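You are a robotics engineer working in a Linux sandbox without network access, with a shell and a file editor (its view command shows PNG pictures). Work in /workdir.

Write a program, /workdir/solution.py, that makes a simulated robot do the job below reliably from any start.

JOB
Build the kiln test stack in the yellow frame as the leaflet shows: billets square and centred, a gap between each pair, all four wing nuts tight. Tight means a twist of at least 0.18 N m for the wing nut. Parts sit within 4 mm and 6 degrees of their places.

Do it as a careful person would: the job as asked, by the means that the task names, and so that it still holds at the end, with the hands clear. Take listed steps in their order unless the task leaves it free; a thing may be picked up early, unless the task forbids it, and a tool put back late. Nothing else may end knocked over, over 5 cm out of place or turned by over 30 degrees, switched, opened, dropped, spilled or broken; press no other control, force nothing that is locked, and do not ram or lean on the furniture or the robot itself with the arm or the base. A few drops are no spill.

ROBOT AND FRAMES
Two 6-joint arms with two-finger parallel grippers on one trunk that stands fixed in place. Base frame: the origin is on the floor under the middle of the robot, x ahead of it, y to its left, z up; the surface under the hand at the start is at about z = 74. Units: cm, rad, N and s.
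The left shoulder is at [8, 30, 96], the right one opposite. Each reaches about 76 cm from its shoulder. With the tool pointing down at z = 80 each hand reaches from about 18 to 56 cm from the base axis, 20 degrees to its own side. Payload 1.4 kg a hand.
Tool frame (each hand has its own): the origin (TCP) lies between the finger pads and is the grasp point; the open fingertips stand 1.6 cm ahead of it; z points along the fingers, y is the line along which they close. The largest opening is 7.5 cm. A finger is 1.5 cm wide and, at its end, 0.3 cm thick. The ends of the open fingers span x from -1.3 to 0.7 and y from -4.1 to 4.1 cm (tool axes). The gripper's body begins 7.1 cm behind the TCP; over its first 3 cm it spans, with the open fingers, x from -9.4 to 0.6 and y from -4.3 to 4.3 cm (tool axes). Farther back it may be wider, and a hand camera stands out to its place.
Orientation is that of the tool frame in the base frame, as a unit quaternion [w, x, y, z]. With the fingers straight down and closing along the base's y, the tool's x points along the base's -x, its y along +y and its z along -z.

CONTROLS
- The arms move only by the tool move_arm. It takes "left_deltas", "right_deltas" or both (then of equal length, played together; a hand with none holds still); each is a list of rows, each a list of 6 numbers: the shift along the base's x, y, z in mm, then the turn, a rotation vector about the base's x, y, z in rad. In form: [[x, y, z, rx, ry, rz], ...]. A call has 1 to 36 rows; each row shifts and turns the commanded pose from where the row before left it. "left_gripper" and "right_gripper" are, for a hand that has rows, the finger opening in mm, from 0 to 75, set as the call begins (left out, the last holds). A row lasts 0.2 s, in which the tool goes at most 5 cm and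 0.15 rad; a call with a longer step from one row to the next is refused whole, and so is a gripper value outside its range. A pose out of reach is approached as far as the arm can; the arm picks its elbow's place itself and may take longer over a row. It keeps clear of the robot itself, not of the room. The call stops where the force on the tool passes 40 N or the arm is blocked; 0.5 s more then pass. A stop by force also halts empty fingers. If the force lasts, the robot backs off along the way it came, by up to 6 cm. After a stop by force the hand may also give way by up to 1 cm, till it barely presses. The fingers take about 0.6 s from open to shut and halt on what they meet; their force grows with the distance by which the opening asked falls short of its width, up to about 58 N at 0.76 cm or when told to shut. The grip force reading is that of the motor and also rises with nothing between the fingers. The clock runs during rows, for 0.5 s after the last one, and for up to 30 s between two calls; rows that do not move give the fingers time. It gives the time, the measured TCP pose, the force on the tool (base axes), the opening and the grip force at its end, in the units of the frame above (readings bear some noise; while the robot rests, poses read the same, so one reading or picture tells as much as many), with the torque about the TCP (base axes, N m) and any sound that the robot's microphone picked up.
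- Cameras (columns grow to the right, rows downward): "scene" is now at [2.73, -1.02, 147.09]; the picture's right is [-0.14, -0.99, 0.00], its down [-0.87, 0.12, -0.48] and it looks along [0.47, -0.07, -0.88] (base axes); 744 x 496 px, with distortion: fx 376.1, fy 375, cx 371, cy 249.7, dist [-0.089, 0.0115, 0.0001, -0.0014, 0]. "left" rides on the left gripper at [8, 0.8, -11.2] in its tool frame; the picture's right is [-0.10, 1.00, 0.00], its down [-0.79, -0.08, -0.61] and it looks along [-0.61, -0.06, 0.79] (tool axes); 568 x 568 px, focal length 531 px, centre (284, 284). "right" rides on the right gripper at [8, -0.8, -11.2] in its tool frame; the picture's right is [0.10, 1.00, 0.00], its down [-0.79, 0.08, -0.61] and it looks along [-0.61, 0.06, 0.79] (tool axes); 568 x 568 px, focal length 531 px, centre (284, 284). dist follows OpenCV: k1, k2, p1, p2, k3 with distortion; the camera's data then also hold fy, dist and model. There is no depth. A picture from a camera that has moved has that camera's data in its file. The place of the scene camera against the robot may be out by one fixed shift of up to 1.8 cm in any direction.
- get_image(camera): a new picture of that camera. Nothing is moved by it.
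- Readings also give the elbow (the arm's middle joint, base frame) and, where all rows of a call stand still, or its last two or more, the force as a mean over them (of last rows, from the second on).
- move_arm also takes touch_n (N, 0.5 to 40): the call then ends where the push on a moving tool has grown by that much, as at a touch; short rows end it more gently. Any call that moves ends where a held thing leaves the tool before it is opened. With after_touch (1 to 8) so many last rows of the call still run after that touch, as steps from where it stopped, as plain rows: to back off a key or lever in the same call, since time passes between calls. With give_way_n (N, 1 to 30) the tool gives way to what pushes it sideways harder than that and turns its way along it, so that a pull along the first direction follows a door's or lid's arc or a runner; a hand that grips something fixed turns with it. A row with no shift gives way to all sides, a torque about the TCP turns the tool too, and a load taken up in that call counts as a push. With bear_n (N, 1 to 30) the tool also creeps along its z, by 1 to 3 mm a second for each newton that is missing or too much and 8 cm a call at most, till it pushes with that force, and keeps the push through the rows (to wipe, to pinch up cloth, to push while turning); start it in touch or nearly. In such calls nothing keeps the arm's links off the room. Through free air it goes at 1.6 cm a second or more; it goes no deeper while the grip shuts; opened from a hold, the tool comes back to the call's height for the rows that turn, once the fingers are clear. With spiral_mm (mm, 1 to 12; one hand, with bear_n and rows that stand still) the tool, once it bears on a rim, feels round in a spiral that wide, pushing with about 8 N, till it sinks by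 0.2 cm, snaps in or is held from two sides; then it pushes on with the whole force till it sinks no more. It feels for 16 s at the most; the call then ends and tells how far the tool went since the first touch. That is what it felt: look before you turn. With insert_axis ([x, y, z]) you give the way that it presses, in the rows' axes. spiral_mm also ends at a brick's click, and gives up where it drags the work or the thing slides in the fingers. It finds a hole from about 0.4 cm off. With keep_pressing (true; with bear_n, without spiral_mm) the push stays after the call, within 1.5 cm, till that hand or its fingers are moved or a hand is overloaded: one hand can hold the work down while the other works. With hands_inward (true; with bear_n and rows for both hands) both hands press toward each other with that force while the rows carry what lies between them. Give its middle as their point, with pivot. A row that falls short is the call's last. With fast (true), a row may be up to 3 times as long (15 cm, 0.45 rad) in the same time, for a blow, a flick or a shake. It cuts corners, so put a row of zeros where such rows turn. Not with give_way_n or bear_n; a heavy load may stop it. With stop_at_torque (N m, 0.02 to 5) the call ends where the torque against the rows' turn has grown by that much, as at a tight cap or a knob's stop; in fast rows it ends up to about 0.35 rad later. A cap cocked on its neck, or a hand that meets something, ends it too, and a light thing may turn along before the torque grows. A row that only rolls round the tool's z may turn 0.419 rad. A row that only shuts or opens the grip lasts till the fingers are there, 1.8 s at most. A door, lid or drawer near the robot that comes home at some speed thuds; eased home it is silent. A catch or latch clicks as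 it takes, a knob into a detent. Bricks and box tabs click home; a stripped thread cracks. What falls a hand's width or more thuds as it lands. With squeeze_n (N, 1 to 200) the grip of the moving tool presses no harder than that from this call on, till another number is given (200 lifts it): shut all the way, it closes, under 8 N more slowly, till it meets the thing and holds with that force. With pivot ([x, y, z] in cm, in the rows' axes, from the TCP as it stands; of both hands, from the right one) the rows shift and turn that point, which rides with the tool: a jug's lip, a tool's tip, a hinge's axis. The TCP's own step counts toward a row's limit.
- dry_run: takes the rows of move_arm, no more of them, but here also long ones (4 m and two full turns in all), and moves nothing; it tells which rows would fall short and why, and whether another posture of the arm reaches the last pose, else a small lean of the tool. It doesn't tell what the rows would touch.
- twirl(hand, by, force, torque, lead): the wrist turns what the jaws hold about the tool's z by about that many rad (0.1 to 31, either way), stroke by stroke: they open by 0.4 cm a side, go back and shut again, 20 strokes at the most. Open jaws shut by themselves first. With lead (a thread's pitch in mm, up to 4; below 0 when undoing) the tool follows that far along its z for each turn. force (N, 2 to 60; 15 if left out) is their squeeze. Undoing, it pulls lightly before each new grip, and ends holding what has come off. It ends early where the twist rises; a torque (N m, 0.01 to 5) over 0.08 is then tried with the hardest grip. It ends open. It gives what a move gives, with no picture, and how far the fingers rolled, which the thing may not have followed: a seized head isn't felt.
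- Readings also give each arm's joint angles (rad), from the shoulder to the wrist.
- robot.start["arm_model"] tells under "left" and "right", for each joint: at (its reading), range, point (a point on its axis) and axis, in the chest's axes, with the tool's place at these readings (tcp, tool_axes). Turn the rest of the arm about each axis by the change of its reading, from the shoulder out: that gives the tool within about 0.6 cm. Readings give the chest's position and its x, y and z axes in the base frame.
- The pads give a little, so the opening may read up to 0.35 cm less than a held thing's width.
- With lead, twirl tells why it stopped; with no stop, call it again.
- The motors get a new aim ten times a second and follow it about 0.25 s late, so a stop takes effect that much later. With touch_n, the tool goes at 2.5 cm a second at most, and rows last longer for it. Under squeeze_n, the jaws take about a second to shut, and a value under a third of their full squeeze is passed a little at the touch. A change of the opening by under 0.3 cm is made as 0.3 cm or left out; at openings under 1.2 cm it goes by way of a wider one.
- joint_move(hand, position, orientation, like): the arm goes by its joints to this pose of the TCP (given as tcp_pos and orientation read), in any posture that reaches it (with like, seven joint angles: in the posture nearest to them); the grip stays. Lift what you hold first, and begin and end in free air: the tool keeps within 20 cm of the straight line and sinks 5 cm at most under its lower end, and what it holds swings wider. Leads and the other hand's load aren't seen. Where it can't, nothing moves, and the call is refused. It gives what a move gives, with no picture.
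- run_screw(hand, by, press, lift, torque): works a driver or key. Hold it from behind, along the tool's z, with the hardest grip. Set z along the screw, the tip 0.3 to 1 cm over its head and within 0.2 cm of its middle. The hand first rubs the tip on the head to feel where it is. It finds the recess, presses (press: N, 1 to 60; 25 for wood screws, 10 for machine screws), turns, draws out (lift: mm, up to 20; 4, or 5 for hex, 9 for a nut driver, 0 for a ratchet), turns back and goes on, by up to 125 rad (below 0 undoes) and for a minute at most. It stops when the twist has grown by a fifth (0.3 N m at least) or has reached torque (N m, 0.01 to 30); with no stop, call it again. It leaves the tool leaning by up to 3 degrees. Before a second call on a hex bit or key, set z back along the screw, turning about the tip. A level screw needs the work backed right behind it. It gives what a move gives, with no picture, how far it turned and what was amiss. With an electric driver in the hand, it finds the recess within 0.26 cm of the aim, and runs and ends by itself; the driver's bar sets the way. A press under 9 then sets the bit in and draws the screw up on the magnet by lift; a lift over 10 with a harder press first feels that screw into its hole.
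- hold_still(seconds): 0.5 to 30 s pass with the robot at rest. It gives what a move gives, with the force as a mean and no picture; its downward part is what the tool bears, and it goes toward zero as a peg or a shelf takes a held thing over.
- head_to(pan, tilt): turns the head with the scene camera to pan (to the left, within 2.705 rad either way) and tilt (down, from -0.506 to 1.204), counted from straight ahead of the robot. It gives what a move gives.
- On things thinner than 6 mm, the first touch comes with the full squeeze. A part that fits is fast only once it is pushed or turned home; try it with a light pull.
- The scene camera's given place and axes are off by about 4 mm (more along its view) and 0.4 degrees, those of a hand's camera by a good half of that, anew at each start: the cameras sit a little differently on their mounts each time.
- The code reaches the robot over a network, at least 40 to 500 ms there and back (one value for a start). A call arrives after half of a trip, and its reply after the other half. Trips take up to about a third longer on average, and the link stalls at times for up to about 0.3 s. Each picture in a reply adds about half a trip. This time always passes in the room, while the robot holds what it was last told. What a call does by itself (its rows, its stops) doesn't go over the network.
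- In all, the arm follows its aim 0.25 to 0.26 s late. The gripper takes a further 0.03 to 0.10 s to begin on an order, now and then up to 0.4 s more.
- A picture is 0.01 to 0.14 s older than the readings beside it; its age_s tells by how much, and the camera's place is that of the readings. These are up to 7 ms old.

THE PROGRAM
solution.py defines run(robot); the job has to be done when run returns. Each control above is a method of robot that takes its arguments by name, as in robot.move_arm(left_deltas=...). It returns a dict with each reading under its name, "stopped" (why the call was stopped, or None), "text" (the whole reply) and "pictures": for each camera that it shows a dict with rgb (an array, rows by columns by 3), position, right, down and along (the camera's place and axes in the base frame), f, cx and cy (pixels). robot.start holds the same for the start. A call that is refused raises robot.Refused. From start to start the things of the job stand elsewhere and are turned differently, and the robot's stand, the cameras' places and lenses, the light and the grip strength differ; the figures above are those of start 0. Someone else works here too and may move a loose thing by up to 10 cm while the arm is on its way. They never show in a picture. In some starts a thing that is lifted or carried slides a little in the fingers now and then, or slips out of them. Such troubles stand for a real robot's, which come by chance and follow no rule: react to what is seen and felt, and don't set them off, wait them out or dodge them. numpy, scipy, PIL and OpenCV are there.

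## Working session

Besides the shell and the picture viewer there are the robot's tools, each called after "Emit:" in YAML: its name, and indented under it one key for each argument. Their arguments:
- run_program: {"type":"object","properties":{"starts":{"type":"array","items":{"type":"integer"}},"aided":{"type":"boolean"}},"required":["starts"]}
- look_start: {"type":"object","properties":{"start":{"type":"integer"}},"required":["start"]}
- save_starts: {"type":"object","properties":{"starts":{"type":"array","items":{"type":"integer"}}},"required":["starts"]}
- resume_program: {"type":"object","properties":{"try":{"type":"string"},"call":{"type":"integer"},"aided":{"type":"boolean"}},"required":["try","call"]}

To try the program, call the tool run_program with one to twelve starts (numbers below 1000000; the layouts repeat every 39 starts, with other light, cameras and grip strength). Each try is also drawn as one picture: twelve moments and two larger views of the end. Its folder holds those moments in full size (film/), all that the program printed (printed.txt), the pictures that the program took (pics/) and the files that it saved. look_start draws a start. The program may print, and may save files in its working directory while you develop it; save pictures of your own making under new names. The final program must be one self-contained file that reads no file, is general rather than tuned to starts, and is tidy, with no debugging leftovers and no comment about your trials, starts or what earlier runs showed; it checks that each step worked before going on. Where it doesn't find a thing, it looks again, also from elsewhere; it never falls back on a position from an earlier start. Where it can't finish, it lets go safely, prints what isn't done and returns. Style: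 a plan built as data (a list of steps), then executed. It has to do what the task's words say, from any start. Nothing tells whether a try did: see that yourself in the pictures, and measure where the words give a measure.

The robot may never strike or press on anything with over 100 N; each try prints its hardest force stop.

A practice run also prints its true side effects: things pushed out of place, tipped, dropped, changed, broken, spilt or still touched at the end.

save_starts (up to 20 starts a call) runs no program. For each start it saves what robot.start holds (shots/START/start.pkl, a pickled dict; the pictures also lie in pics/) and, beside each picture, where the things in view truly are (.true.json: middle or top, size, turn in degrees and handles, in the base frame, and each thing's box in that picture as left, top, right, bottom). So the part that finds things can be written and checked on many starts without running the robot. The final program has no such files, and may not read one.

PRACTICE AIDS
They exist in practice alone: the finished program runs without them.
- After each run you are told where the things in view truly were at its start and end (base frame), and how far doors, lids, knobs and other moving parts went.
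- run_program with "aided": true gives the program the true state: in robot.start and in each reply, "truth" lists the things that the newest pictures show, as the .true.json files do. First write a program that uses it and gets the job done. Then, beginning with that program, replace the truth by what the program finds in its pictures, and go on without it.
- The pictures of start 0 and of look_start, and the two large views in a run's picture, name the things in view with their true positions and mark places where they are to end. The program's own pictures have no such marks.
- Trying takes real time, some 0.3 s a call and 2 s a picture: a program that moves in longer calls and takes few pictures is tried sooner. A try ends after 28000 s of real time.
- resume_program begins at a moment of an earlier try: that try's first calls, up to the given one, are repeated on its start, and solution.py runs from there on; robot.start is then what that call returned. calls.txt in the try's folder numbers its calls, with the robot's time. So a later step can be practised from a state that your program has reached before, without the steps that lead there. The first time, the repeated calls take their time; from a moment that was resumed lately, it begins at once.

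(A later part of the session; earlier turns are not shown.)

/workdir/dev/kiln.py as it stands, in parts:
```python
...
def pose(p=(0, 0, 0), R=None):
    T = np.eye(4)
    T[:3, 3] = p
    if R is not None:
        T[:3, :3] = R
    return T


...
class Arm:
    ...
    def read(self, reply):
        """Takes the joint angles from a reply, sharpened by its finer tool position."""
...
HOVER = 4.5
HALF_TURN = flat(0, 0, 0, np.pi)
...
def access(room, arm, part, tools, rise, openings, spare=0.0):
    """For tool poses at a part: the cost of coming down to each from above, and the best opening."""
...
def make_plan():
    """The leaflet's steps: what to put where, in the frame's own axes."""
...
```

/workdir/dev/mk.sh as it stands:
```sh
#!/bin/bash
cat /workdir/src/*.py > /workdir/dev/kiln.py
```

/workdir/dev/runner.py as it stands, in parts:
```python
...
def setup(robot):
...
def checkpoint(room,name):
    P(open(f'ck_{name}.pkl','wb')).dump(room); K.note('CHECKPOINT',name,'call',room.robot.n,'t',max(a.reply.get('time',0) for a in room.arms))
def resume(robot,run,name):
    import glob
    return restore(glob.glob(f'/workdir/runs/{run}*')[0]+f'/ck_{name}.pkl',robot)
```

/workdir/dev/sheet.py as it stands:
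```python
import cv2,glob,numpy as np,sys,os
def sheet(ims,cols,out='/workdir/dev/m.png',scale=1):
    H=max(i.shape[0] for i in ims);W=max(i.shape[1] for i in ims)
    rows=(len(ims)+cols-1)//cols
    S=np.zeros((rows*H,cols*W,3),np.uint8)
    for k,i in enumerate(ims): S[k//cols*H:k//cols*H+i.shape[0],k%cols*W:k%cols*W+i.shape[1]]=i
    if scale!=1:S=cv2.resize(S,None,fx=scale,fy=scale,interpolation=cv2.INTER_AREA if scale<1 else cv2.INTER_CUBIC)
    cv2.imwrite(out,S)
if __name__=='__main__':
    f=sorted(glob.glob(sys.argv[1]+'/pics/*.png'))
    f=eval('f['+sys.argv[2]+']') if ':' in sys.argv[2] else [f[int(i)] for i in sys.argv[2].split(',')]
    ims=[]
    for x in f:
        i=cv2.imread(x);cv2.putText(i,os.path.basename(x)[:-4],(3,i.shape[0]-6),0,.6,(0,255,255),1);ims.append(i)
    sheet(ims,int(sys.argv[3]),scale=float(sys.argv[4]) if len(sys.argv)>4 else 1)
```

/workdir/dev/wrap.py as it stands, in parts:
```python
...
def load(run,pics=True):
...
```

```bash
cd /workdir; cat src/h_parts.py src/i_nearer.py src/z_plan.py; cat dev/runner.py dev/main_run.py dev/wrap.py
```

```text
# ---------------------------------------------------------------- billets, stickers and bars

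HOVER = 4.5
HALF_TURN = flat(0, 0, 0, np.pi)


def is_strip(part):
    return part.kind in ("sticker", "bar")


def width_of(part):
    return 2 * part.shape.boxes[0, 1, 1]


def grips_of(part):
    """Tool poses in a part's frame with the hand facing along its x, and what each costs."""
    grips, costs = [], []
    for pitch, back, lift in itertools.product((-0.15, 0, 0.15, 0.3, 0.42, 0.54, 0.66),
                                               (-3, -1.5, 0, 1.2, 2.2, 3.3, 4.4, 5.5, 7, 8.6), (0.3, 0.8)):
        low = -HEIGHT[part.kind] / 2 + lift + (0 if is_strip(part) else 0.1 * HEIGHT[part.kind])
        R = turn(-Y * pitch) @ DOWN
        grips.append(pose((-back - 0.8 * np.sin(pitch), 0, low + TIP[2] * np.cos(pitch) + 0.6 * abs(np.sin(pitch))), R))
        x, _, z = carry(inverse(grips[-1]), (-ROD_X - 0.2 if is_strip(part) else -9.6, 0, HEIGHT[part.kind] / 2))
        blind_end = (8 - x) / (11.2 + z) < 0.21
        costs.append(0.06 * back ** 2 + 3 * (pitch - 0.2) ** 2 + 2.5 * (lift - 0.3) + 3 * blind_end)
    return np.array(grips), np.array(costs)


def tightness(arm, Q):
    """A cost for postures near the ends of the joints' ranges."""
    room = np.minimum(Q - arm.limits[:, 0], arm.limits[:, 1] - Q)
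    return (10 * np.maximum(0.2 - room, 0)).sum(-1)


def access(room, arm, part, tools, rise, openings, spare=0.0):
    """For tool poses at a part: the cost of coming down to each from above, and the best opening."""
    heights = np.linspace(0, rise, max(3, int(rise / 2.5) + 1))
    Q, reached = arm.solve([[raised(T, height) for height in heights] for T in tools])
    reached = reached.all(1) & (Q[..., 2] > STRAIGHT_ELBOW + spare).all(1)
    costs = np.full((len(openings), len(tools)), np.inf)
    if reached.any():
        for i, opening in enumerate(openings):
            gap = arm_clearance(arm, Q[reached], room.things(part), opening, table=False).min(1)
            cost = tightness(arm, Q[reached]).max(1) + 4 * np.maximum(0.5 - gap, 0) + 0.5 * i
            costs[i, reached] = np.where(gap > -0.05, cost, np.inf)
    return costs.min(0), np.array(openings)[costs.argmin(0)]


def pick_options(room, arm, part):
    """For each grip its cost at the part, the opening, and the way round that the part is taken."""
    grips, _ = grips_of(part)
    openings = width_of(part) + np.array([1.7, 1.1, 0.7])
    options = [access(room, arm, part, part.T @ way @ grips, HOVER, openings) for way in (pose(), HALF_TURN)]
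    costs, openings = np.array(options).swapaxes(0, 1)
    way = costs.argmin(0)
    crossing = 0.1 * max(0, arm.sign * (room.frame.T[1, 3] - part.T[1, 3]))
    return costs.min(0) + crossing, openings[way, np.arange(len(grips))], way


def entry_height(room, part, goal):
    """How far above its goal a part is clear of the rods, or of what lies on the table."""
    if goal[2, 3] < TABLE + RAIL[2]:
        return HOVER
    return TABLE + ROD_TOP + HEIGHT[part.kind] / 2 - goal[2, 3] + 1.2


def place_options(room, arm, part, goal, grips):
    rise = entry_height(room, part, goal)
    costs = np.array([access(room, arm, part, goal @ way @ grips, rise, [width_of(part) + 0.8])[0] for way in (pose(), HALF_TURN)])
    return costs.min(0), costs.argmin(0)


class Move:
    """How one arm takes a part and lays it down at a goal."""

    def __init__(self, cost, arm, part, grip, opening, goal):
        self.cost, self.arm, self.part, self.grip, self.opening, self.goal = cost, arm, part, grip, opening, goal


def plan_move(room, part, goal, picks, reach=5.6):
    """The best move of a part to a goal, or None; reach is how far from its middle it may be held."""
    grips, grip_costs = grips_of(part)
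    moves = []
    for arm, (costs, openings, ways) in picks.items():
        usable = np.flatnonzero(np.isfinite(costs) & (np.abs(grips[:, 0, 3]) < reach + 0.6))
        if len(usable):
            place_costs, place_ways = place_options(room, arm, part, goal, grips[usable])
            total = (costs + grip_costs)[usable] + place_costs + 0.5 * (np.abs(arm.q - PARKED).max() < 0.1)
            i, best = total.argmin(), usable[total.argmin()]
            flip = HALF_TURN if ways[best] else pose()
            end = goal @ HALF_TURN if ways[best] != place_ways[i] else goal
            moves.append(Move(total[i], arm, part, flip @ grips[best], openings[best], end))
    return cheapest(moves)


def cheapest(plans):
    return min((plan for plan in plans if plan and np.isfinite(plan.cost)), key=lambda plan: plan.cost, default=None)


def all_picks(room, part):
    return {arm: pick_options(room, arm, part) for arm in room.arms}


def pick(room, move):
    arm, part = move.arm, move.part
    room.go(arm, arm.solve(raised(part.T @ move.grip, HOVER))[0], move.opening)
    check(room.find_again(arm, part), "the %s isn't where it was" % part.kind)
    tool = part.T @ move.grip
    arm.line(raised(tool, HEIGHT[part.kind] + 0.3))
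    arm.settle(raised(tool, HEIGHT[part.kind] + 0.3), 0.3 * (move.opening - width_of(part)), depth=0.3, tries=3)
    arm.line(tool)
    check(arm.tool()[2, 3] < tool[2, 3] + 0.7, "the fingers met something")
    arm.settle(tool, 0.17, tries=2)
    arm.set_fingers(0)
    note("closed", arm.opening, arm.force)
    check(abs(arm.opening - width_of(part)) < 0.5, "the fingers missed the %s" % part.kind)
    part.placed = False
    arm.hold(part)
    check(arm.line(raised(arm.tool(), HOVER - 1)), "the %s didn't come up" % part.kind)
    room.see_held(arm)


def tool_for(arm, goal):
    return goal @ inverse(arm.grip)


def ends_of(arm):
    """The holes of the held part, or like points on a billet, in the tool frame."""
    return carry(arm.grip, [(end * ROD_X, 0, -HEIGHT[arm.held.kind] / 2) for end in (-1, 1)])


def let_go(room, arm, rise):
    part, arm.held = arm.held, None
    arm.set_fingers(width_of(part) + 0.9)
    arm.line(raised(arm.tool(), rise), 2.5)


def lay_down(room, arm, goal, within):
    part = arm.held
    rise = entry_height(room, part, goal)
    Q, reached = arm.solve(raised(tool_for(arm, goal), rise))
    check(reached, "the place is out of reach with this grip")
    room.go(arm, Q)
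    room.see_held(arm)
    check(arm.line(raised(tool_for(arm, goal), 1.2), 2), "the %s met something" % part.kind)
    room.see_held(arm)
    arm.settle(raised(tool_for(arm, goal), 0.5), within, ends_of(arm), depth=0.3)
    arm.line(raised(tool_for(arm, goal), -0.05))
    note("down", twist_between(goal, part.T), arm.force)
    let_go(room, arm, min(rise, 6))
    part.T = goal


def dipped(arm, q, depth):
    """The posture that is lower by a turn of the shoulder alone."""
    return q - np.eye(6)[1] * depth / arm.jacobian(q)[2, 1]


def thread_on(room, arm, goal):
    """Lowers a sticker or bar over its two rods."""
    part = arm.held
    rise = entry_height(room, part, goal)
    entry = raised(goal, rise - 1.2)
    Q, reached = arm.solve(raised(tool_for(arm, goal), rise))
    check(reached, "the rods are out of reach with this grip")
    room.go(arm, Q)
    for attempt in range(5):
        for _ in range(3):
            room.see_held(arm)
            above = arm.tool(dipped(arm, arm.solve(tool_for(arm, entry), arm.q)[0], -0.55))
            before = arm.q
            arm.settle(above, 0.07, ends_of(arm), depth=0.25)
            if np.abs(arm.q - before).max() < 0.01:
                break
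        depth = part.T[2, 3] - entry[2, 3] + 0.8
        arm.follow([dipped(arm, arm.q, depth * share) for share in eased(depth, 0.3)], touching=True)
        note("dipped", twist_between(entry, part.T), arm.force)
        room.see_held(arm)
        heights = carry(arm.tool(), ends_of(arm))[:, 2] - TABLE - ROD_TOP
        note("heights", heights, twist_between(entry, part.T))
        if heights.max() < -0.2:
            break
        arm.line(raised(arm.tool(), 0.7 - heights.min()))
    else:
        raise Trouble("the %s's holes don't find the rods" % part.kind)
    arm.line(raised(tool_for(arm, goal), 0.1), 1.5)
    note("down", twist_between(goal, part.T), arm.force)
    check(part.T[2, 3] < goal[2, 3] + 1.0, "the %s sticks on the rods" % part.kind)
    let_go(room, arm, min(rise, 6))
    part.T = goal


def misplacement(part, goal):
    return norm(part.T[:3, 3] - goal[:3, 3]), abs(wrapped(yaw_of(part.T) - yaw_of(goal), np.pi))


def stack_part(room, kind, goal):
    """Brings a part of this kind to its place in the stack."""
    for _ in range(8):
        parts = room.loose(kind)
        check(parts, "no loose %s is in sight" % kind)
        picks = {part: all_picks(room, part) for part in parts}
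        move = cheapest([plan_move(room, part, goal, picks[part]) for part in parts])
        if not move:
            bring_nearer(room, picks, goal)
            continue
        note("move", kind, move.arm.side, move.cost, move.part.T[:2, 3], move.grip[:3, 3], np.arccos(-move.grip[2, 2]), move.opening)
        pick(room, move)
        if is_strip(move.part):
            thread_on(room, move.arm, move.goal)
        else:
            lay_down(room, move.arm, move.goal, 0.1)
        check(room.find_again(move.arm, move.part), "the %s isn't where it was laid" % kind)
        shift, angle = misplacement(move.part, goal)
        note("placed", kind, shift, np.degrees(angle))
        if shift < 0.27 and angle < 0.04:
            move.part.placed = True
            return
    raise Trouble("the %s can't be brought to its place" % kind)


# ---------------------------------------------------------------- parts that lie badly

def table_gap(room, part, poses):
    """The least gap of a part, lying at each of the poses, from other things and the table's edge."""
    local = np.array([(x, y, 0) for x in np.linspace(-1, 1, 13) for y in (-1, 0, 1)]) * part.shape.boxes[0, 1]
    points = local @ poses[..., :3, :3].swapaxes(-1, -2) + poses[..., None, :3, 3]
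    points[..., 2] = TABLE + 0.5
    gap = clearance(points, np.zeros(len(local)), room.things(part), table=False)
    return np.where(room.table.on_table(points, 1.0).all(-1), gap, -1.0)


def best_of(costs, count):
    order = np.argsort(costs)[:count]
    return order[np.isfinite(costs[order])]


def plan_relay(room, part, goal, picks):
    """A move to a spot on the table from where the part can be taken to its goal, or None."""
    grips, grip_costs = grips_of(part)
    random = np.random.default_rng(len(room.tried))
    x, y, _ = part.T[:3, 3]
    spots = np.array([flat(*values) for values in random.uniform(
        (28, y - 32, TABLE + HEIGHT[part.kind] / 2, -1.3), (56, y + 32, TABLE + HEIGHT[part.kind] / 2, 1.3), (1500, 4))])
    spots = spots[table_gap(room, part, spots) > 1.2]
    spots = spots[np.argsort(np.linalg.norm(spots[:, :2, 3] - (x, y), axis=1) + random.uniform(0, 25, len(spots)))[:120]]
    if not len(spots):
        return None
    opening = width_of(part) + 1.7
    onward = np.full(len(spots), np.inf)
    for arm in room.arms:
        costs = place_options(room, arm, part, goal, grips)[0] + grip_costs
        for i in best_of(np.where(np.abs(grips[:, 0, 3]) < 5, costs, np.inf), 2):
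            onward = np.minimum(onward, costs[i] + access(room, arm, part, spots @ grips[i], HOVER, [opening], 0.12)[0])
    spots, onward = spots[np.isfinite(onward)], onward[np.isfinite(onward)]
    moves = []
    for arm, (costs, openings, ways) in picks.items():
        for i in best_of(costs + grip_costs, 4 if len(spots) else 0):
            flip = HALF_TURN if ways[i] else pose()
            total = onward + access(room, arm, part, spots @ grips[i], HOVER, [opening])[0]
            total += costs[i] + grip_costs[i] + 0.03 * np.linalg.norm(spots[:, :2, 3] - (x, y), axis=1)
            moves.append(Move(total.min(), arm, part, flip @ grips[i], openings[i], spots[total.argmin()] @ flip))
    return cheapest(moves)


def trailing(T, hole, paths, wheelbase):
    """Poses of a strip that is pulled by a hole along each path, its far end trailing."""
    toward = np.tile(np.sign(hole) * T[:3, 0], (len(paths), 1))
    poses = np.tile(T, (*paths.shape[:2], 1, 1))
    for i in range(1, paths.shape[1]):
        toward = unit(paths[:, i] - paths[:, i - 1] + wheelbase * toward)
        poses[:, i, :3, 0] = np.sign(hole) * toward
        poses[:, i, :3, 1] = np.cross(Z, poses[:, i, :3, 0])
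        poses[:, i, :2, 3] = (paths[:, i] - abs(hole) * toward)[:, :2]
    return poses


def stretch(arm, poses, grip):
    """How far out the wrist has to be to take a strip at these poses."""
    wrists = [poses[..., :2, :] @ (way @ grip @ (-4.4, 0, -22, 1)) for way in (pose(), HALF_TURN)]
    return np.linalg.norm(np.array(wrists) - arm.points[0, :2], axis=-1).min(0)


def poking(point, R):
    """The tool pose that has the lowest corner of the shut fingers at a point."""
    corners = np.array([(x, y, TIP[2]) for x in (-0.47, 0.63) for y in (-0.27, 0.27)]) @ R.T
    lowest = corners[corners[:, 2] < corners[:, 2].min() + 0.05].mean(0)
    return pose(point - lowest, R)


class Drag:
    """How one arm pulls a strip over the table with its fingertips in a hole."""

    def __init__(self, cost, arm, part, hole, R, path):
        self.cost, self.arm, self.part, self.hole, self.R, self.path = cost, arm, part, hole, R, path

    def start(self):
        return carry(self.part.T, (self.hole, 0, HEIGHT[self.part.kind] / 2))


def plan_drag(room, part):
    random = np.random.default_rng(len(room.tried))
    grips, grip_costs = grips_of(part)
    usual = grips[np.argmin(grip_costs)]
    drags = []
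    for arm, hole in itertools.product(room.arms, (-ROD_X, ROD_X)):
        start = carry(part.T, (hole, 0, HEIGHT[part.kind] / 2))
        bearing = np.arctan2(*(start - arm.points[0])[1::-1])
        leans = np.array(list(itertools.product((0, -0.3, 0.3, -0.6, 0.6), range(len(POKES)))))
        Rs = np.array([turn(Z * (bearing + swing)) @ turn(-Y * POKES[int(i)][0]) @ DOWN @ turn(Z * POKES[int(i)][1]) for swing, i in leans])
        costs = access(room, arm, part, [poking(start - 0.5 * Z, R) for R in Rs], 3.5, [0.0], 0.1)[0]
        costs += 0.4 * np.abs(leans[:, 0]) + 0.25 * leans[:, 1]
        if not np.isfinite(costs).any():
            continue
        angles = bearing + np.pi + random.uniform(-1.7, 1.7, (400, 1)) * (1, 0.6) + random.normal(0, 0.4, (400, 2)) * (0, 1)
        legs = np.dstack([np.cos(angles), np.sin(angles), 0 * angles]) * random.uniform(1.5, 16, (400, 2, 1))
        paths = start + np.cumsum(np.repeat(np.concatenate([0 * legs[:, :1], legs / 8], 1), (1, 8, 8), 1), 1)
        outcomes = np.array([trailing(part.T, hole, paths, wheelbase) for wheelbase in (12.5, 25)])
        gaps = table_gap(room, part, outcomes)
        travel = np.linalg.norm(paths - start, axis=2)
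        short = np.maximum(np.minimum(1.2, gaps[..., :1] - 0.3 + 0.1 * travel) - gaps, 0).max((0, 2))
        scores = 0.3 * np.maximum(stretch(arm, outcomes[:, :, -1], usual).mean(0), 43) + 5 * short + 0.03 * np.abs(legs).sum((1, 2))
        scores[(short > 0.6) | (travel[:, -1] < 4)] = np.inf
        for i, j in itertools.product(best_of(costs, 4), best_of(scores, 14)):
            drags.append(Drag(costs[i] + scores[j], arm, part, hole, Rs[i], paths[j] - start))
    for drag in sorted(drags, key=lambda drag: drag.cost)[:150]:
        Q, reached = drag.arm.solve([poking(drag.start() + shift - 0.3 * Z, drag.R) for shift in drag.path[::2]])
        if reached.all() and arm_clearance(drag.arm, Q, room.things(part), 0.0).min() > 0.3:
            return drag
    return None


POKES = ((0.6, 0), (0.78, 0), (0.9, 0.8), (0.9, -0.8), (1.08, 0.95), (1.08, -0.95))      # pitch, roll


def pull_over(room, drag):
    arm, part = drag.arm, drag.part
    room.go(arm, arm.solve(poking(drag.start() + 3 * Z, drag.R))[0], 0.0)
    check(room.find_again(arm, part), "the %s isn't where it was" % part.kind)
    start = drag.start()
    arm.line(poking(start + 0.6 * Z, drag.R))
    arm.settle(poking(start + 0.6 * Z, drag.R), 0.12, depth=0.3, tries=4)
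    arm.line(poking(start - 0.7 * Z, drag.R), 0.6, touching=True)
    note("poked", twist_between(poking(start, drag.R), arm.tool()), arm.force)
    shifts = np.vstack([np.linspace(a, b, int(norm(b - a) / 0.7) + 2)[1:] for a, b in zip(drag.path, drag.path[1:])])
    arm.slack = np.clip(arm.slack, -2 * FRICTION, 2 * FRICTION)
    arm.follow(arm.solve([poking(start + shift - 0.7 * Z, drag.R) for shift in shifts], arm.q)[0], touching=True)
    note("dragged", twist_between(poking(start + drag.path[-1], drag.R), arm.tool()), arm.force, drag.path[[8, 16], :2])
    arm.line(raised(arm.tool(), 4))
    for wheelbase in (12.5, 18, 1000):
        note("expected", wheelbase, (lambda T: (T[:2, 3], np.degrees(yaw_of(T))))(trailing(part.T, drag.hole, (start + drag.path)[None], wheelbase)[0, -1]))
    room.survey()


def bring_nearer(room, picks, goal):
    """Lays one of the parts where it can be taken from, or else pulls one nearer."""
    room.tried.append(goal)
    move = cheapest([plan_relay(room, part, goal, options) for part, options in picks.items()
                     if any(np.isfinite(costs).any() for costs, _, _ in options.values())])
    if move:
        note("relay", move.arm.side, move.cost, move.part.T[:2, 3], move.grip[:3, 3], np.arccos(-move.grip[2, 2]), move.goal[:2, 3], np.degrees(yaw_of(move.goal)))
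        pick(room, move)
        lay_down(room, move.arm, move.goal, 0.3)
        return
    drag = cheapest([plan_drag(room, part) for part in picks])
    check(drag, "no part of that kind is within reach")
    note("drag", drag.arm.side, drag.cost, drag.start(), np.arccos(-drag.R[2, 2]), drag.path[[8, 16], :2])
    pull_over(room, drag)


# ---------------------------------------------------------------- the plan

BILLET_X = 3.7


def make_plan():
    """The leaflet's steps: what to put where, in the frame's own axes."""
    plan, level = [], RAIL[2]
    for kind in ("red", "sticker", "green", "sticker", "blue", "bar"):
        z = level + HEIGHT[kind] / 2
        for side in (1, -1):
            if kind in ("sticker", "bar"):
                plan.append((stack_part, kind, flat(0, side * ROD_Y, z)))
            else:
                plan.append((stack_part, kind, flat(side * BILLET_X, 0, z, np.pi / 2)))
        level += HEIGHT[kind]
    return plan
"""dev only: runs the plan with notes and checkpoints"""
import pickle,os,sys,time,traceback
import numpy as np, cv2
import kiln as K
from wrap import Logged
from dbg import draw
def fmt(v):
    if isinstance(v,(float,np.floating)): return '%.2f'%v
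    if isinstance(v,np.ndarray):
        if v.shape==(6,): return '['+' '.join('%.2f'%x for x in v[:3])+' | '+' '.join('%.1f'%np.degrees(x) for x in v[3:])+']'
        return '['+' '.join('%.2f'%x for x in v.ravel())+']'
    if isinstance(v,(list,tuple)): return '('+' '.join(fmt(x) for x in v)+')'
    return str(v)
class P(pickle.Pickler):
    def persistent_id(s,o):
        if isinstance(o,Logged): return 'robot'
        if isinstance(o,K.Shape):
            for k,v in K.SHAPES.items():
                if v is o: return 'shape:'+k
            if o is K.NUT_ANY_WAY: return 'NUT_ANY_WAY'
def restore(path,robot):
    class U(pickle.Unpickler):
        def persistent_load(s,i): return robot if i=='robot' else K.SHAPES[i[6:]] if i.startswith('shape:') else getattr(K,i)
    return U(open(path,'rb')).load()
def setup(robot):
    robot=Logged(robot); f=open('notes.txt','w'); os.makedirs('ov',exist_ok=True); cnt=[0]
    def note(*v,view=None,things=(),**k):
        s='%d '%robot.n+' '.join(fmt(x) for x in v)
        if view is not None:
            cnt[0]+=1; cv2.imwrite('ov/%03d.jpg'%cnt[0],draw(view,[t for t in things if t],text=f'{cnt[0]} #{robot.n} {v[0]}')); s+=f' <{cnt[0]}>'
        print(s,file=f,flush=True)
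    K.note=note
    return robot
def checkpoint(room,name):
    P(open(f'ck_{name}.pkl','wb')).dump(room); K.note('CHECKPOINT',name,'call',room.robot.n,'t',max(a.reply.get('time',0) for a in room.arms))
def resume(robot,run,name):
    import glob
    return restore(glob.glob(f'/workdir/runs/{run}*')[0]+f'/ck_{name}.pkl',robot)
import sys; sys.path.insert(0,'/workdir/dev')
import kiln as K, runner as R, traceback
def run(robot):
    robot=R.setup(robot)
    room=K.Room(robot)
    try:
        room.survey()
        for arm in room.arms: room.calibrate(arm)
        R.checkpoint(room,'cal')
        for i,(f,kind,T) in enumerate(K.make_plan()):
            f(room,kind,room.frame.T@T)
            R.checkpoint(room,i)
    except Exception:
        print(traceback.format_exc()[-600:])
"""dev only: logs the calls of a run"""
import pickle,os,re,sys,json,glob,copy,time
import numpy as np, cv2
def strip(r):
    r=dict(r)
    if r.get('pictures'): r['pictures']={c:{k:v for k,v in p.items() if k!='rgb'} for c,p in r['pictures'].items()}
    return r
class Logged:
    def __init__(s,robot):
        s.robot=robot; s.start=robot.start; s.Refused=robot.Refused; s.n=0
        s.number=int(re.search(r'start(\d+)',os.getcwd()).group(1))
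        s.f=open('log.pkl','wb'); pickle.dump(robot.start,s.f); s.f.flush()
    def __getattr__(s,name):
        if name.startswith('__'): raise AttributeError(name)
        def call(**k):
            t=time.time(); r=getattr(s.robot,name)(**k); s.n+=1
            pickle.dump((s.n,name,k,strip(r),time.time()-t),s.f); s.f.flush()
            return r
        return call
def load(run,pics=True):
    if not os.path.isdir(run): run=sorted(glob.glob(f'/workdir/runs/{run}*'))[0]
    f=open(run+'/log.pkl','rb'); start=pickle.load(f); L=[]
    while True:
        try: L.append(pickle.load(f))
        except EOFError: break
    files={}
    for c in('scene','left','right'): files[c]=sorted(glob.glob(run+f'/pics/*_{c}.png'),key=lambda x:int(os.path.basename(x).split('_')[0]))
    for c in files:
        ps=[r['pictures'][c] for n,name,k,r,t in L if c in (r.get('pictures') or {})]
        for p,x in zip(ps[::-1],files[c][::-1]): p['file']=x
    return start,L
def with_rgb(p):
    return {**p,'rgb':cv2.imread(p['file'])[...,::-1].copy()}
class End(Exception): pass
class Replay(Logged):
    """feeds a run's replies back, from a call on"""
    def __init__(s,run,n=0):
        s.start,s.L=load(run); s.n=n; s.Refused=KeyError
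    def __getattr__(s,name):
        if name.startswith('__'): raise AttributeError(name)
        def call(**k):
            if s.n>=len(s.L): raise End(f'end of log at {name}')
            n,nm,kk,r,t=s.L[s.n]
            if nm!=name: raise End(f'diverged at {n}: {name} for {nm}')
            s.n+=1; r=dict(r)
            if r.get('pictures'): r['pictures']={c:with_rgb(p) for c,p in r['pictures'].items()}
            return r
        return call
```

```bash
cd /workdir; ls runs; ls runs/015_start39; head -3 runs/015_start39/calls.txt | cut -c1-200; tail -6 runs/015_start39/calls.txt | cut -c1-200; tail -12 runs/015_start39/notes.txt; cat dev/p7.py; cat dev/dbg.py; cat dev/ov.py
```

```text
002_start1
004_start0
005_start0
006_start0
007_start0
008_start0
008_start4
009_start39
010_start39
011_start39
012_start39
013_start39
014_start39
015_start39
calls.txt
ck_10.pkl
ck_7.pkl
ck_8.pkl
ck_9.pkl
film
film.png
log.pkl
notes.txt
ov
pics
printed.txt
solution.py
1 4.6 s move_arm
2 9.2 s move_arm
3 9.3 s get_image
262 493.9 s move_arm
263 495.7 s move_arm
264 495.8 s get_image
265 502.2 s move_arm
266 502.4 s get_image
267 503.9 s move_arm
91 held bar (0.83 176) [0.01 0.00 -0.00 | -0.0 -0.0 0.0] <22>
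91 heights [-0.72 -0.79] [0.07 -0.14 -0.76 | -1.2 0.2 -0.2]
92 down [0.06 -0.00 0.13 | 0.3 -0.4 -0.5] [-0.60 -0.50 0.30]
95 fit right (bar) 1.00 200 0.02 [-0.00 -0.00 0.00 | 0.0 -0.0 -0.0]
95 found bar True [39.12 -3.45 87.90] -0.25 <23>
95 placed bar 0.19 0.11
95 CHECKPOINT 10 call 95 t 495.70
95 relay right 8.36 [61.60 -4.95] [-9.09 0.00 0.95] 0.66 [55.61 4.25] -7.97
97 fit right (frame) 0.73 82 4.94 [-0.08 -0.02 0.02 | 0.0 0.0 0.1]
97 fit right (bar) 0.95 246 0.52 [0.00 0.00 -0.01 | -0.1 0.0 -0.0]
97 found bar True [61.74 -4.88 74.90] 86.96 <24>
98 settle 0 0.44
from dbg import *
FR=pickle.load(open('FR.pkl','rb'))
def room_of(s):
    S,tr=shot(s); r=Room(Fake(S)); r.frame=Thing('frame',flat(round((FR[s][0]-3)/5)*5+3,round(FR[s][1]/5)*5,74)); x,y=r.frame.T[:2,3]
    r.leaflet=obstacle('leaflet',(x+28,y-25,74),(x+40,y+22,103))
    r.parts=truth_things(tr)+[Thing('nut',flat(*t['centre'][:2],74),NUT_ANY_WAY) for t in tr if t['name']=='wing nut']
    r.table=TablePlan.__new__(TablePlan); r.table.low=np.array([max(x-21,19),y-64]); r.table.high=np.array([x+50,y+64])
    for a in r.arms: a.q=PARKED.copy()
    return r
deg=lambda R:np.degrees(np.arccos(-R[2,2]))
if __name__=='__main__':
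  for s in eval(sys.argv[1]):
    r=room_of(s); o=''; t0=time.time()
    for f,kind,T in make_plan()[:12]:
        goal=r.frame.T@T; o+=' '+kind[0]
        for it in range(5):
            parts=r.loose(kind); picks={p:all_picks(r,p) for p in parts}; p=None
            if not parts: o+='?'; break
            m=cheapest([plan_move(r,p,goal,picks[p]) for p in parts])
            if m: p=m.part; o+=m.arm.side[0].upper()+('%.0f'%m.cost if m.cost>2.5 else ''); break
            r.tried.append(0)
            m=cheapest([plan_relay(r,p,goal,picks[p]) for p in parts if any(np.isfinite(c).any() for c,_,_ in picks[p].values())])
            if m: m.part.T=m.goal; o+='[y%.0f]'%abs(m.grip[0,3]); continue
            d=cheapest([plan_drag(r,p) for p in parts])
            if d: o+='[d%.0f]'%deg(d.R); d.part.T=trailing(d.part.T,d.hole,(d.start()+d.path)[None],15)[0,-1]; continue
            o+='[FAIL]'; p=parts[0]; break
        else: o+='[LOOP]'; p=parts[0]
        if p: p.T=goal; p.placed=True
    print(s,r.frame.T[:2,3].astype(int),'%.0fs'%(time.time()-t0),o,flush=True)
import pickle,json,glob,sys,time
import kiln as K
from kiln import *
from sheet import sheet
np.set_printoptions(precision=2,suppress=True,linewidth=170)
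HH={'red-ended billet':('red',3.0),'green-ended billet':('green',2.4),'blue-ended billet':('blue',1.8),'drilled sticker':('sticker',1.6),'clamp bar':('bar',1.8)}
def truth_things(T):
    out=[]
    for t in T:
        if t['name'] in HH:
            k,h=HH[t['name']]
            if 'billet' in t['name']: out.append(Thing(k,flat(*t['centre'],np.radians(t['yaw']))))
            else: out.append(Thing(k,flat(*t['centre'],np.radians(t['yaw']+90))))
    return out
def shot(s):
    return pickle.load(open(f'/workdir/shots/{s}/start.pkl','rb')),json.load(open(f'/workdir/shots/{s}/pics/000_scene.true.json'))['things']
def draw(view,things,k=1,box=None,gain=None,screens=(),spacing=5,text=''):
    im=view.rgb[...,::-1]
    g=gain or min(3,200/np.percentile(im,95)); im=np.clip(im*g,0,255).astype(np.uint8)
    im=im.copy(); cs,_=cv2.findContours(view.hidden,cv2.RETR_LIST,cv2.CHAIN_APPROX_NONE); cv2.drawContours(im,cs,-1,(255,120,0),1)
    x0,y0,x1,y1=box or (0,0,im.shape[1],im.shape[0])
    im=cv2.resize(im[y0:y1,x0:x1],None,fx=k,fy=k,interpolation=cv2.INTER_CUBIC)
    for t in things:
        e=Edges(view,t,[*things,*screens],spacing); o,tr=e.measure(1.5)
        for u,oo,tt in zip(e.pixels,o,tr):
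            c=(0,255,0) if tt>.3 and abs(oo)<1.2 else (255,0,255)
            p=(u+.5-(x0,y0))*k-.5
            cv2.circle(im,tuple(np.rint(p*8).astype(int)),8 if k>1.4 else 5,c,-1,cv2.LINE_AA,3)
    cv2.putText(im,text,(3,im.shape[0]-6),0,.5,(0,255,255),1)
    return im
def rough_mask(v,h):
    m=v.hidden
    for P in ([(0,325),(100,255),(145,195),(158,205),(130,455),(280,465),(285,530),(410,530),(408,260),(425,220),(490,300),(568,360),(568,568),(0,568)],):
        P=np.array(P)
        if h=='left': P=P*[-1,1]+[567,0]; P=np.vstack([P[:4],[(437,440),(285,450),(285,510),(160,520)],P[8:]])
        cv2.fillPoly(m,[P.astype(np.int32)],1)
class Fake:
    def __init__(s,start): s.start=start
import sys,glob,cv2
from sheet import sheet
d=sorted(glob.glob(f'/workdir/runs/{sys.argv[1]}*'))[0]
sheet([cv2.imread(f'{d}/ov/{int(i):03d}.jpg') for i in sys.argv[2].split(',')],int(sys.argv[3]),scale=float(sys.argv[4]) if len(sys.argv)>4 else 1)
```

View /workdir/start0/pics/000_scene.png

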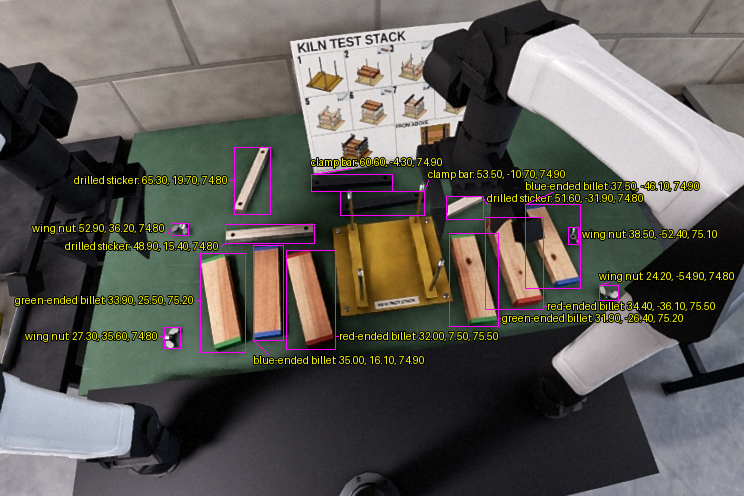

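```bash
cd /workdir; python - <<'E'
p='src/h_parts.py'; s=open(p).read()
s=s.replace("options = [access(room, arm, part, part.T @ way @ grips, HOVER, openings) for way in (pose(), HALF_TURN)]","options = [access(room, arm, part, part.T @ way @ grips, HOVER, openings, 0.12) for way in (pose(), HALF_TURN)]")
open(p,'w').write(s)
E
bash dev/mk.sh
cat > solution.py <<'E'
import sys; sys.path.insert(0,'/workdir/dev')
import kiln as K, runner as R, traceback
def run(robot):
    robot=R.setup(robot)
    room=R.resume(robot,'015','10')
    try:
        for i,(f,kind,T) in enumerate(K.make_plan()):
            if i<=10: continue
            f(room,kind,room.frame.T@T)
            R.checkpoint(room,i)
    except Exception:
        print(traceback.format_exc()[-600:])
E
cd dev; (python p7.py 'range(39)' > p7.out 2>&1 &)
```

```text
(no output)
```

Emit:
resume_program:
  try: "015_start39"
  call: 264

```text
start 39: the program ran to its end; ended at 616 s after 61 calls; force stops 0; side effects: none; picture: runs/016_start39/film.png
truly, at the start (base frame, cm): red-ended billet middle [32.0, 7.5, 75.5], turned 10.0 degrees; red-ended billet middle [34.4, -36.1, 75.5], turned 1.0 degrees; drilled sticker middle [48.9, 15.4, 74.8], turned -2.0 degrees; drilled sticker middle [51.6, -31.9, 74.8], turned -158.0 degrees; green-ended billet middle [31.9, -26.4, 75.2], turned -2.0 degrees; green-ended billet middle [33.9, 25.5, 75.2], turned 12.0 degrees; drilled sticker middle [65.3, 19.7, 74.8], turned -108.0 degrees; drilled sticker middle [61.2, -32.6, 74.8], turned -2.0 degrees; blue-ended billet middle [35.0, 16.1, 74.9], turned 0.0 degrees; blue-ended billet middle [37.5, -46.1, 74.9], turned 3.0 degrees; clamp bar middle [53.5, -10.7, 74.9], turned 3.0 degrees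; clamp bar middle [60.6, -4.3, 74.9], turned -3.0 degrees; wing nut middle [27.3, 35.6, 74.8], turned -12.0 degrees; wing nut middle [52.9, 36.2, 74.8], turned -112.0 degrees; wing nut middle [24.2, -54.9, 74.8], turned 59.0 degrees; wing nut middle [38.5, -52.4, 75.1], turned -8.0 degrees
truly, at the end (base frame, cm): red-ended billet middle [34.3, -9.9, 78.1], turned -90.0 degrees; drilled sticker middle [38.0, -2.9, 80.4], turned 90.0 degrees; drilled sticker middle [37.9, -17.0, 80.4], turned -90.0 degrees; green-ended billet middle [41.7, -10.5, 82.4], turned 90.0 degrees; green-ended billet middle [34.3, -9.8, 82.4], turned -90.0 degrees; drilled sticker middle [38.1, -3.0, 84.4], turned -90.0 degrees; drilled sticker middle [37.9, -17.0, 84.4], turned -90.0 degrees; blue-ended billet middle [34.2, -10.0, 86.1], turned -90.0 degrees; blue-ended billet middle [41.7, -10.1, 86.1], turned 90.0 degrees; clamp bar middle [38.0, -2.9, 87.9], turned -90.0 degrees; clamp bar middle [38.0, -17.1, 87.9], turned 90.0 degrees; wing nut middle [27.3, 35.6, 74.8], turned -12.0 degrees; wing nut middle [52.9, 36.2, 74.8], turned -112.0 degrees; wing nut middle [24.2, -54.9, 74.8], turned 59.0 degrees; wing nut middle [38.5, -52.4, 75.1], turned -8.0 degrees; leaflet middle [75.4, -15.9, 87.3], turned -87.0 degrees
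```

```bash
cd /workdir; cat runs/016_start39/notes.txt | cut -c1-170; cat runs/016_start39/printed.txt; ls runs/016_start39/film; cat dev/p7.out
```

```text
0 drag left 14.09 [62.11 3.23 75.80] 0.60 [-6.40 4.74 -17.11 16.31]
4 fit left (bar) 0.98 244 0.26 [0.00 -0.00 0.02 | -0.0 -0.0 -0.0]
4 found bar True [61.64 -5.05 74.90] 86.64 <1>
9 settle 4 0.16
10 poked [0.39 -0.28 0.19 | -0.7 -1.0 -0.2] [-0.70 -0.50 0.30]
12 dragged [0.63 -0.65 -0.21 | -0.9 -1.5 -0.6] [1.30 -1.40 0.10] [-6.40 4.74 -17.11 16.31]
13 expected 12.50 ([49.83 12.81] 125.99)
13 expected 18 ([49.17 12.37] 120.46)
13 expected 1000 ([44.68 11.25] 87.66)
15 scene (0.87 216)
15 survey ((bar [49.90 11.40] 118) (nut [54.20 35.50] 0) (nut [28.40 35.00] 0) (nut [24.80 -55.10] 0) (nut [39.30 -52.70] 0))
15 relay left 0.98 [49.92 11.43] [2.44 -0.00 1.01] 0.30 [49.58 12.24] -163.67
17 fit left (bar) 0.99 223 0.19 [0.00 0.00 0.02 | -0.0 -0.0 0.0]
17 found bar True [49.94 11.28 74.90] 118.13 <2>
18 settle 0 0.17
19 settle 0 0.13
20 closed 2.16 [-0.70 0.40 2.60]
22 held bar (0.91 175) [-0.06 0.06 -0.09 | -0.4 0.2 0.4] <3>
24 held bar (0.91 176) [0.06 0.01 0.06 | -0.0 -0.2 -0.0] <4>
26 held bar (0.90 176) [0.01 -0.00 0.01 | -0.0 -0.0 0.0] <5>
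27 settle 1 0.06
28 down [0.00 -0.13 -0.00 | 0.0 -0.1 -0.0] [-2.30 0.20 -0.70]
30 move bar right 3.42 [49.58 12.24] [0.49 -0.00 0.95] 0.66 3.90
34 fit right (bar) 1.00 224 0.70 [-0.00 0.01 0.04 | 0.0 -0.0 -0.0]
34 found bar True [49.44 12.10 74.90] -164.02 <6>
35 settle 0 0.21
36 settle 0 0.11
37 closed 2.16 [0.10 1.60 1.60]
39 held bar (0.71 150) [-0.07 -0.07 0.30 | 0.7 2.1 -1.0] <7>
41 held bar (0.71 151) [0.08 -0.07 -0.13 | -0.1 -1.1 0.5] <8>
45 settle 4 0.06
46 held bar (0.84 178) [0.01 -0.03 -0.06 | -0.3 -0.4 0.2] <9>
46 settle 0 0.05
47 dipped [0.45 0.29 0.02 | 0.7 -0.6 0.1] [-1.10 -0.90 2.40]
48 held bar (0.95 202) [0.03 -0.05 -0.08 | -0.3 -0.5 0.3] <10>
48 heights [-0.05 -0.07] [0.41 0.34 -0.06 | 1.0 -0.1 0.4]
50 held bar (0.96 203) [-0.00 -0.00 -0.00 | -0.1 0.0 0.0] <11>
54 settle 4 0.07
55 held bar (0.95 201) [-0.00 0.00 0.00 | -0.0 0.0 -0.0] <12>
55 settle 0 0.07
56 dipped [-0.03 -0.03 -0.73 | -0.1 1.5 0.3] [-1.00 0.00 -1.20]
57 held bar (0.96 203) [-0.00 -0.00 -0.00 | 0.0 0.0 0.0] <13>
57 heights [-0.95 -0.51] [-0.03 -0.03 -0.73 | -0.1 1.5 0.3]
58 down [-0.02 -0.15 0.13 | -0.2 -0.1 -0.2] [-0.10 -0.50 -0.20]
61 fit right (bar) 0.99 199 0.02 [0.00 0.00 0.01 | 0.0 -0.0 0.0]
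61 found bar True [39.03 -17.66 87.90] 179.64 <14>
61 placed bar 0.15 0.00
61 CHECKPOINT 11 call 61 t 616.00
00_316s.png
01_334s.png
02_359s.png
03_403s.png
04_426s.png
05_449s.png
06_474s.png
07_504s.png
08_532s.png
09_573s.png
10_603s.png
11_616s.png
0 [ 38 -10] 10s  rR rL sL sR gR gL sL s[d34]R bL bR bR b[d45]L5
1 [ 38 -15] 11s  rR rR3 sR sR gR gL3 sL s[d34][y2]R4 bR bL3 bR bR
2 [43 10] 14s  rL rR sL sR gL gR s[d34]L s[d34]R bL bR b[d34]L b[d45]L
3 [48 -5] 14s  rR rL sR s[y7]R gR4 gL4 s[d34]L s[d34]L4 bR bL b[d34]R b[d52]L4
4 [33 -5] 8s  rR4 rR5 sR sL3 gL6 g[y0]R sL s? bL4 bR5 bR bR
5 [43 10] 16s  rL rR sL sR gL gR s[d34][y2]L4 s[d34]L bL bR b[d52][y2]L4 b[d45]R
6 [43 -5] 11s  rR rL sL sR gR gL s[d34]R s[d34]L bL bR bR3 b[d34]R
7 [ 43 -15] 16s  rR rL sR s[y2]R4 gR gL4 s[d34]L s[d45]R bR bL b[d34]R b[d34][y2]R4
8 [ 43 -20] 15s  rR rR3 sR s[y2]R4 gR gR8 sL sR3 bR bL b[d34]L3 b[d34]R
9 [ 38 -15] 13s  rR rR3 sR sR gR gL3 sL s[d34][y2]R4 bR bL3 bR b[d45]R
10 [33 -5] 14s  rR4 r[y2]L sR sR g[y0]R g[y0]L sL sL bR4 bL4 bL bR
11 [43  0] 12s  rL rR sL sR gR gL s[d34]R s[d34]L bL bR bR5 b[d34]R
12 [48 -5] 14s  rR rL sR s[y2]R3 gR4 gL4 s[d34]R s[d52]L4 bR bL b[d34]L b[d45]L4
13 [ 38 -10] 11s  rL rR sL sR gR gL4 sL s[d34]R bR bL4 bR b[d34]R
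14 [ 43 -10] 16s  rR rL sR s[y2]R4 gR gL s[d34]R s[d34][y2]R3 bR bL bR b[d34]R
15 [ 48 -15] 20s  rR rR3 sR5 s[d34]R gR3 g[y3]R3 s[d34]L s[d34][y2]R3 bR bL3 b[d62]L b[d52][y2]R4
16 [ 38 -15] 13s  rL rR sR s[y2]R3 gR gL3 s[d34]L s[d52]R bR bL3 bR bR
17 [ 33 -15] 18s  r[y0]R r[y0]L sR sR g[y0]R g[y0]L sL s[y2]R4 bR bR6 bR bR
18 [38  0] 10s  rR rL sL sR gR gL sL s[d34]R bL4 bR4 bR bL
19 [ 38 -10] 9s  rL rR sL sR gR gL4 sL sR bR3 bL bR bR
20 [ 48 -10] 16s  rR rL sR3 s[y2]R3 gR5 gL4 s[d45]L s[d45][d45][d45]R bR bL bL4 b[d34]R
21 [43 10] 13s  rL rR sL sR gL gR sL s[d34]R bL bR b[d34]L b[d34]L
22 [ 33 -10] 14s  rR3 r[y0]L sL sR g[y0]R g[y2]L sL sR bR4 bR7 bR bL3
23 [ 48 -10] 18s  rR rL sR s[d34]R gR4 gL4 s[d34]L s[d34][y2]R3 bR bL b[d45]L b[d45]R
24 [43 -5] 11s  rL rR sL sR gR gL sR s[d34]L bL bR bR4 b[d34]R
25 [ 38 -20] 13s  rR rR4 sR sR4 gR gL5 sR4 s[d34][y2]R5 bR bL4 bR b[d34][y2]R4
26 [48 -5] 17s  rR rL sR s[y0]R3 gR4 gL4 s[d34]L s[d62]R bR bL b[d34]R b[d52][d34]R
```

View /workdir/runs/016_start39/film.png

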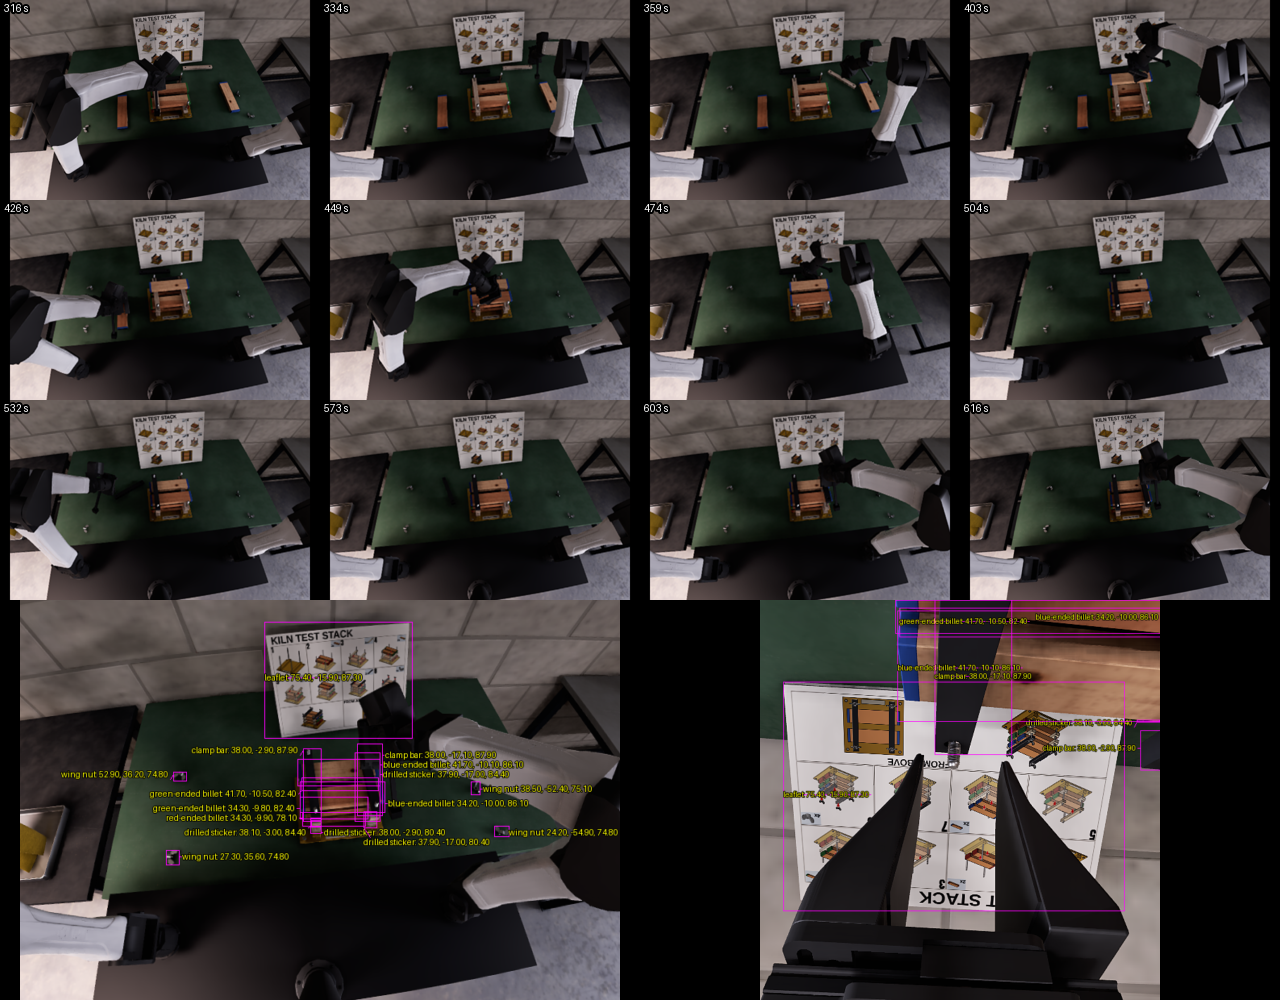

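```bash
cd /workdir; ls runs/007_start0/pics | head -50; cat runs/007_start0/solution.py; cat dev/sheet.py; python - <<'E'
import json
T=json.load(open('/workdir/shots/0/pics/000_scene.true.json'))
print(T.keys())
for t in T['things']:
    if 'nut' in t['name']: print(t)
E
```

```text
000_left.json
000_left.png
000_right.json
000_right.png
000_scene.json
000_scene.png
003_right.json
003_right.png
005_right.json
005_right.png
008_right.json
008_right.png
010_right.json
010_right.png
013_right.json
013_right.png
015_right.json
015_right.png
017_right.json
017_right.png
020_right.json
020_right.png
022_scene.json
022_scene.png
024_right.json
024_right.png
027_right.json
027_right.png
029_right.json
029_right.png
032_right.json
032_right.png
034_right.json
034_right.png
import sys; sys.path.insert(0,'/workdir/dev')
from lib import *
def run(robot):
    b=Bot(robot); h='right'
    b.go('left',[28,42,98],DOWN)
    for p,yaw,t in (([36,-10,97],0,0),([30,-10,97],0,0),([32,-14,97],.7,0),([34,-10,96],1.5,0),([34,-6,96],-.7,0),([28,-16,93],0,0),([26,-10,93],.3,.4),([30,-20,95],.8,.4)):
        b.go(h,p,Rz(yaw)@Ry(-t)@DOWN); b.pic(h)
    b.go(h,[38,-50,95],DOWN); b.pic('scene')
    b.go(h,[40,-52.4,80],DOWN); b.pic(h)
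    b.go(h,[38.5,-52.4,80],Rz(-1.5)@DOWN); b.pic(h)
    b.go(h,[26,-55,80],Rz(-.5)@DOWN); b.pic(h)
    b.go(h,[26,-55,80],Rz(.5)@DOWN); b.pic(h)
    b.go(h,[48,-30,82],Rz(.5)@DOWN); b.pic(h)
    b.save()
import cv2,glob,numpy as np,sys,os
def sheet(ims,cols,out='/workdir/dev/m.png',scale=1):
    H=max(i.shape[0] for i in ims);W=max(i.shape[1] for i in ims)
    rows=(len(ims)+cols-1)//cols
    S=np.zeros((rows*H,cols*W,3),np.uint8)
    for k,i in enumerate(ims): S[k//cols*H:k//cols*H+i.shape[0],k%cols*W:k%cols*W+i.shape[1]]=i
    if scale!=1:S=cv2.resize(S,None,fx=scale,fy=scale,interpolation=cv2.INTER_AREA if scale<1 else cv2.INTER_CUBIC)
    cv2.imwrite(out,S)
if __name__=='__main__':
    f=sorted(glob.glob(sys.argv[1]+'/pics/*.png'))
    f=eval('f['+sys.argv[2]+']') if ':' in sys.argv[2] else [f[int(i)] for i in sys.argv[2].split(',')]
    ims=[]
    for x in f:
        i=cv2.imread(x);cv2.putText(i,os.path.basename(x)[:-4],(3,i.shape[0]-6),0,.6,(0,255,255),1);ims.append(i)
    sheet(ims,int(sys.argv[3]),scale=float(sys.argv[4]) if len(sys.argv)>4 else 1)
dict_keys(['time_s', 'things'])
{'name': 'wing nut', 'centre': [27.3, 35.6, 74.8], 'size': [4.0, 1.7, 2.2], 'yaw': -12.0, 'tilt': 90, 'foot_top_z': [74.0, 75.7], 'box': [164, 327, 180, 348]}
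{'name': 'wing nut', 'centre': [52.9, 36.2, 74.8], 'size': [4.0, 1.7, 2.2], 'yaw': -112.0, 'tilt': 90, 'foot_top_z': [74.0, 75.7], 'box': [171, 223, 188, 235]}
{'name': 'wing nut', 'centre': [24.2, -54.9, 74.8], 'size': [4.0, 1.7, 2.2], 'yaw': 59.0, 'tilt': 90, 'foot_top_z': [74.0, 75.7], 'box': [599, 285, 618, 300]}
{'name': 'wing nut', 'centre': [38.5, -52.4, 75.1], 'size': [4.0, 1.7, 2.2], 'yaw': -8.0, 'tilt': 0, 'foot_top_z': [74.0, 76.2], 'box': [568, 227, 578, 244]}
```

```bash
cd /workdir/dev; python sheet.py ../runs/007_start0 12,13,14,15 4 0.6
```

```text
(no output)
```

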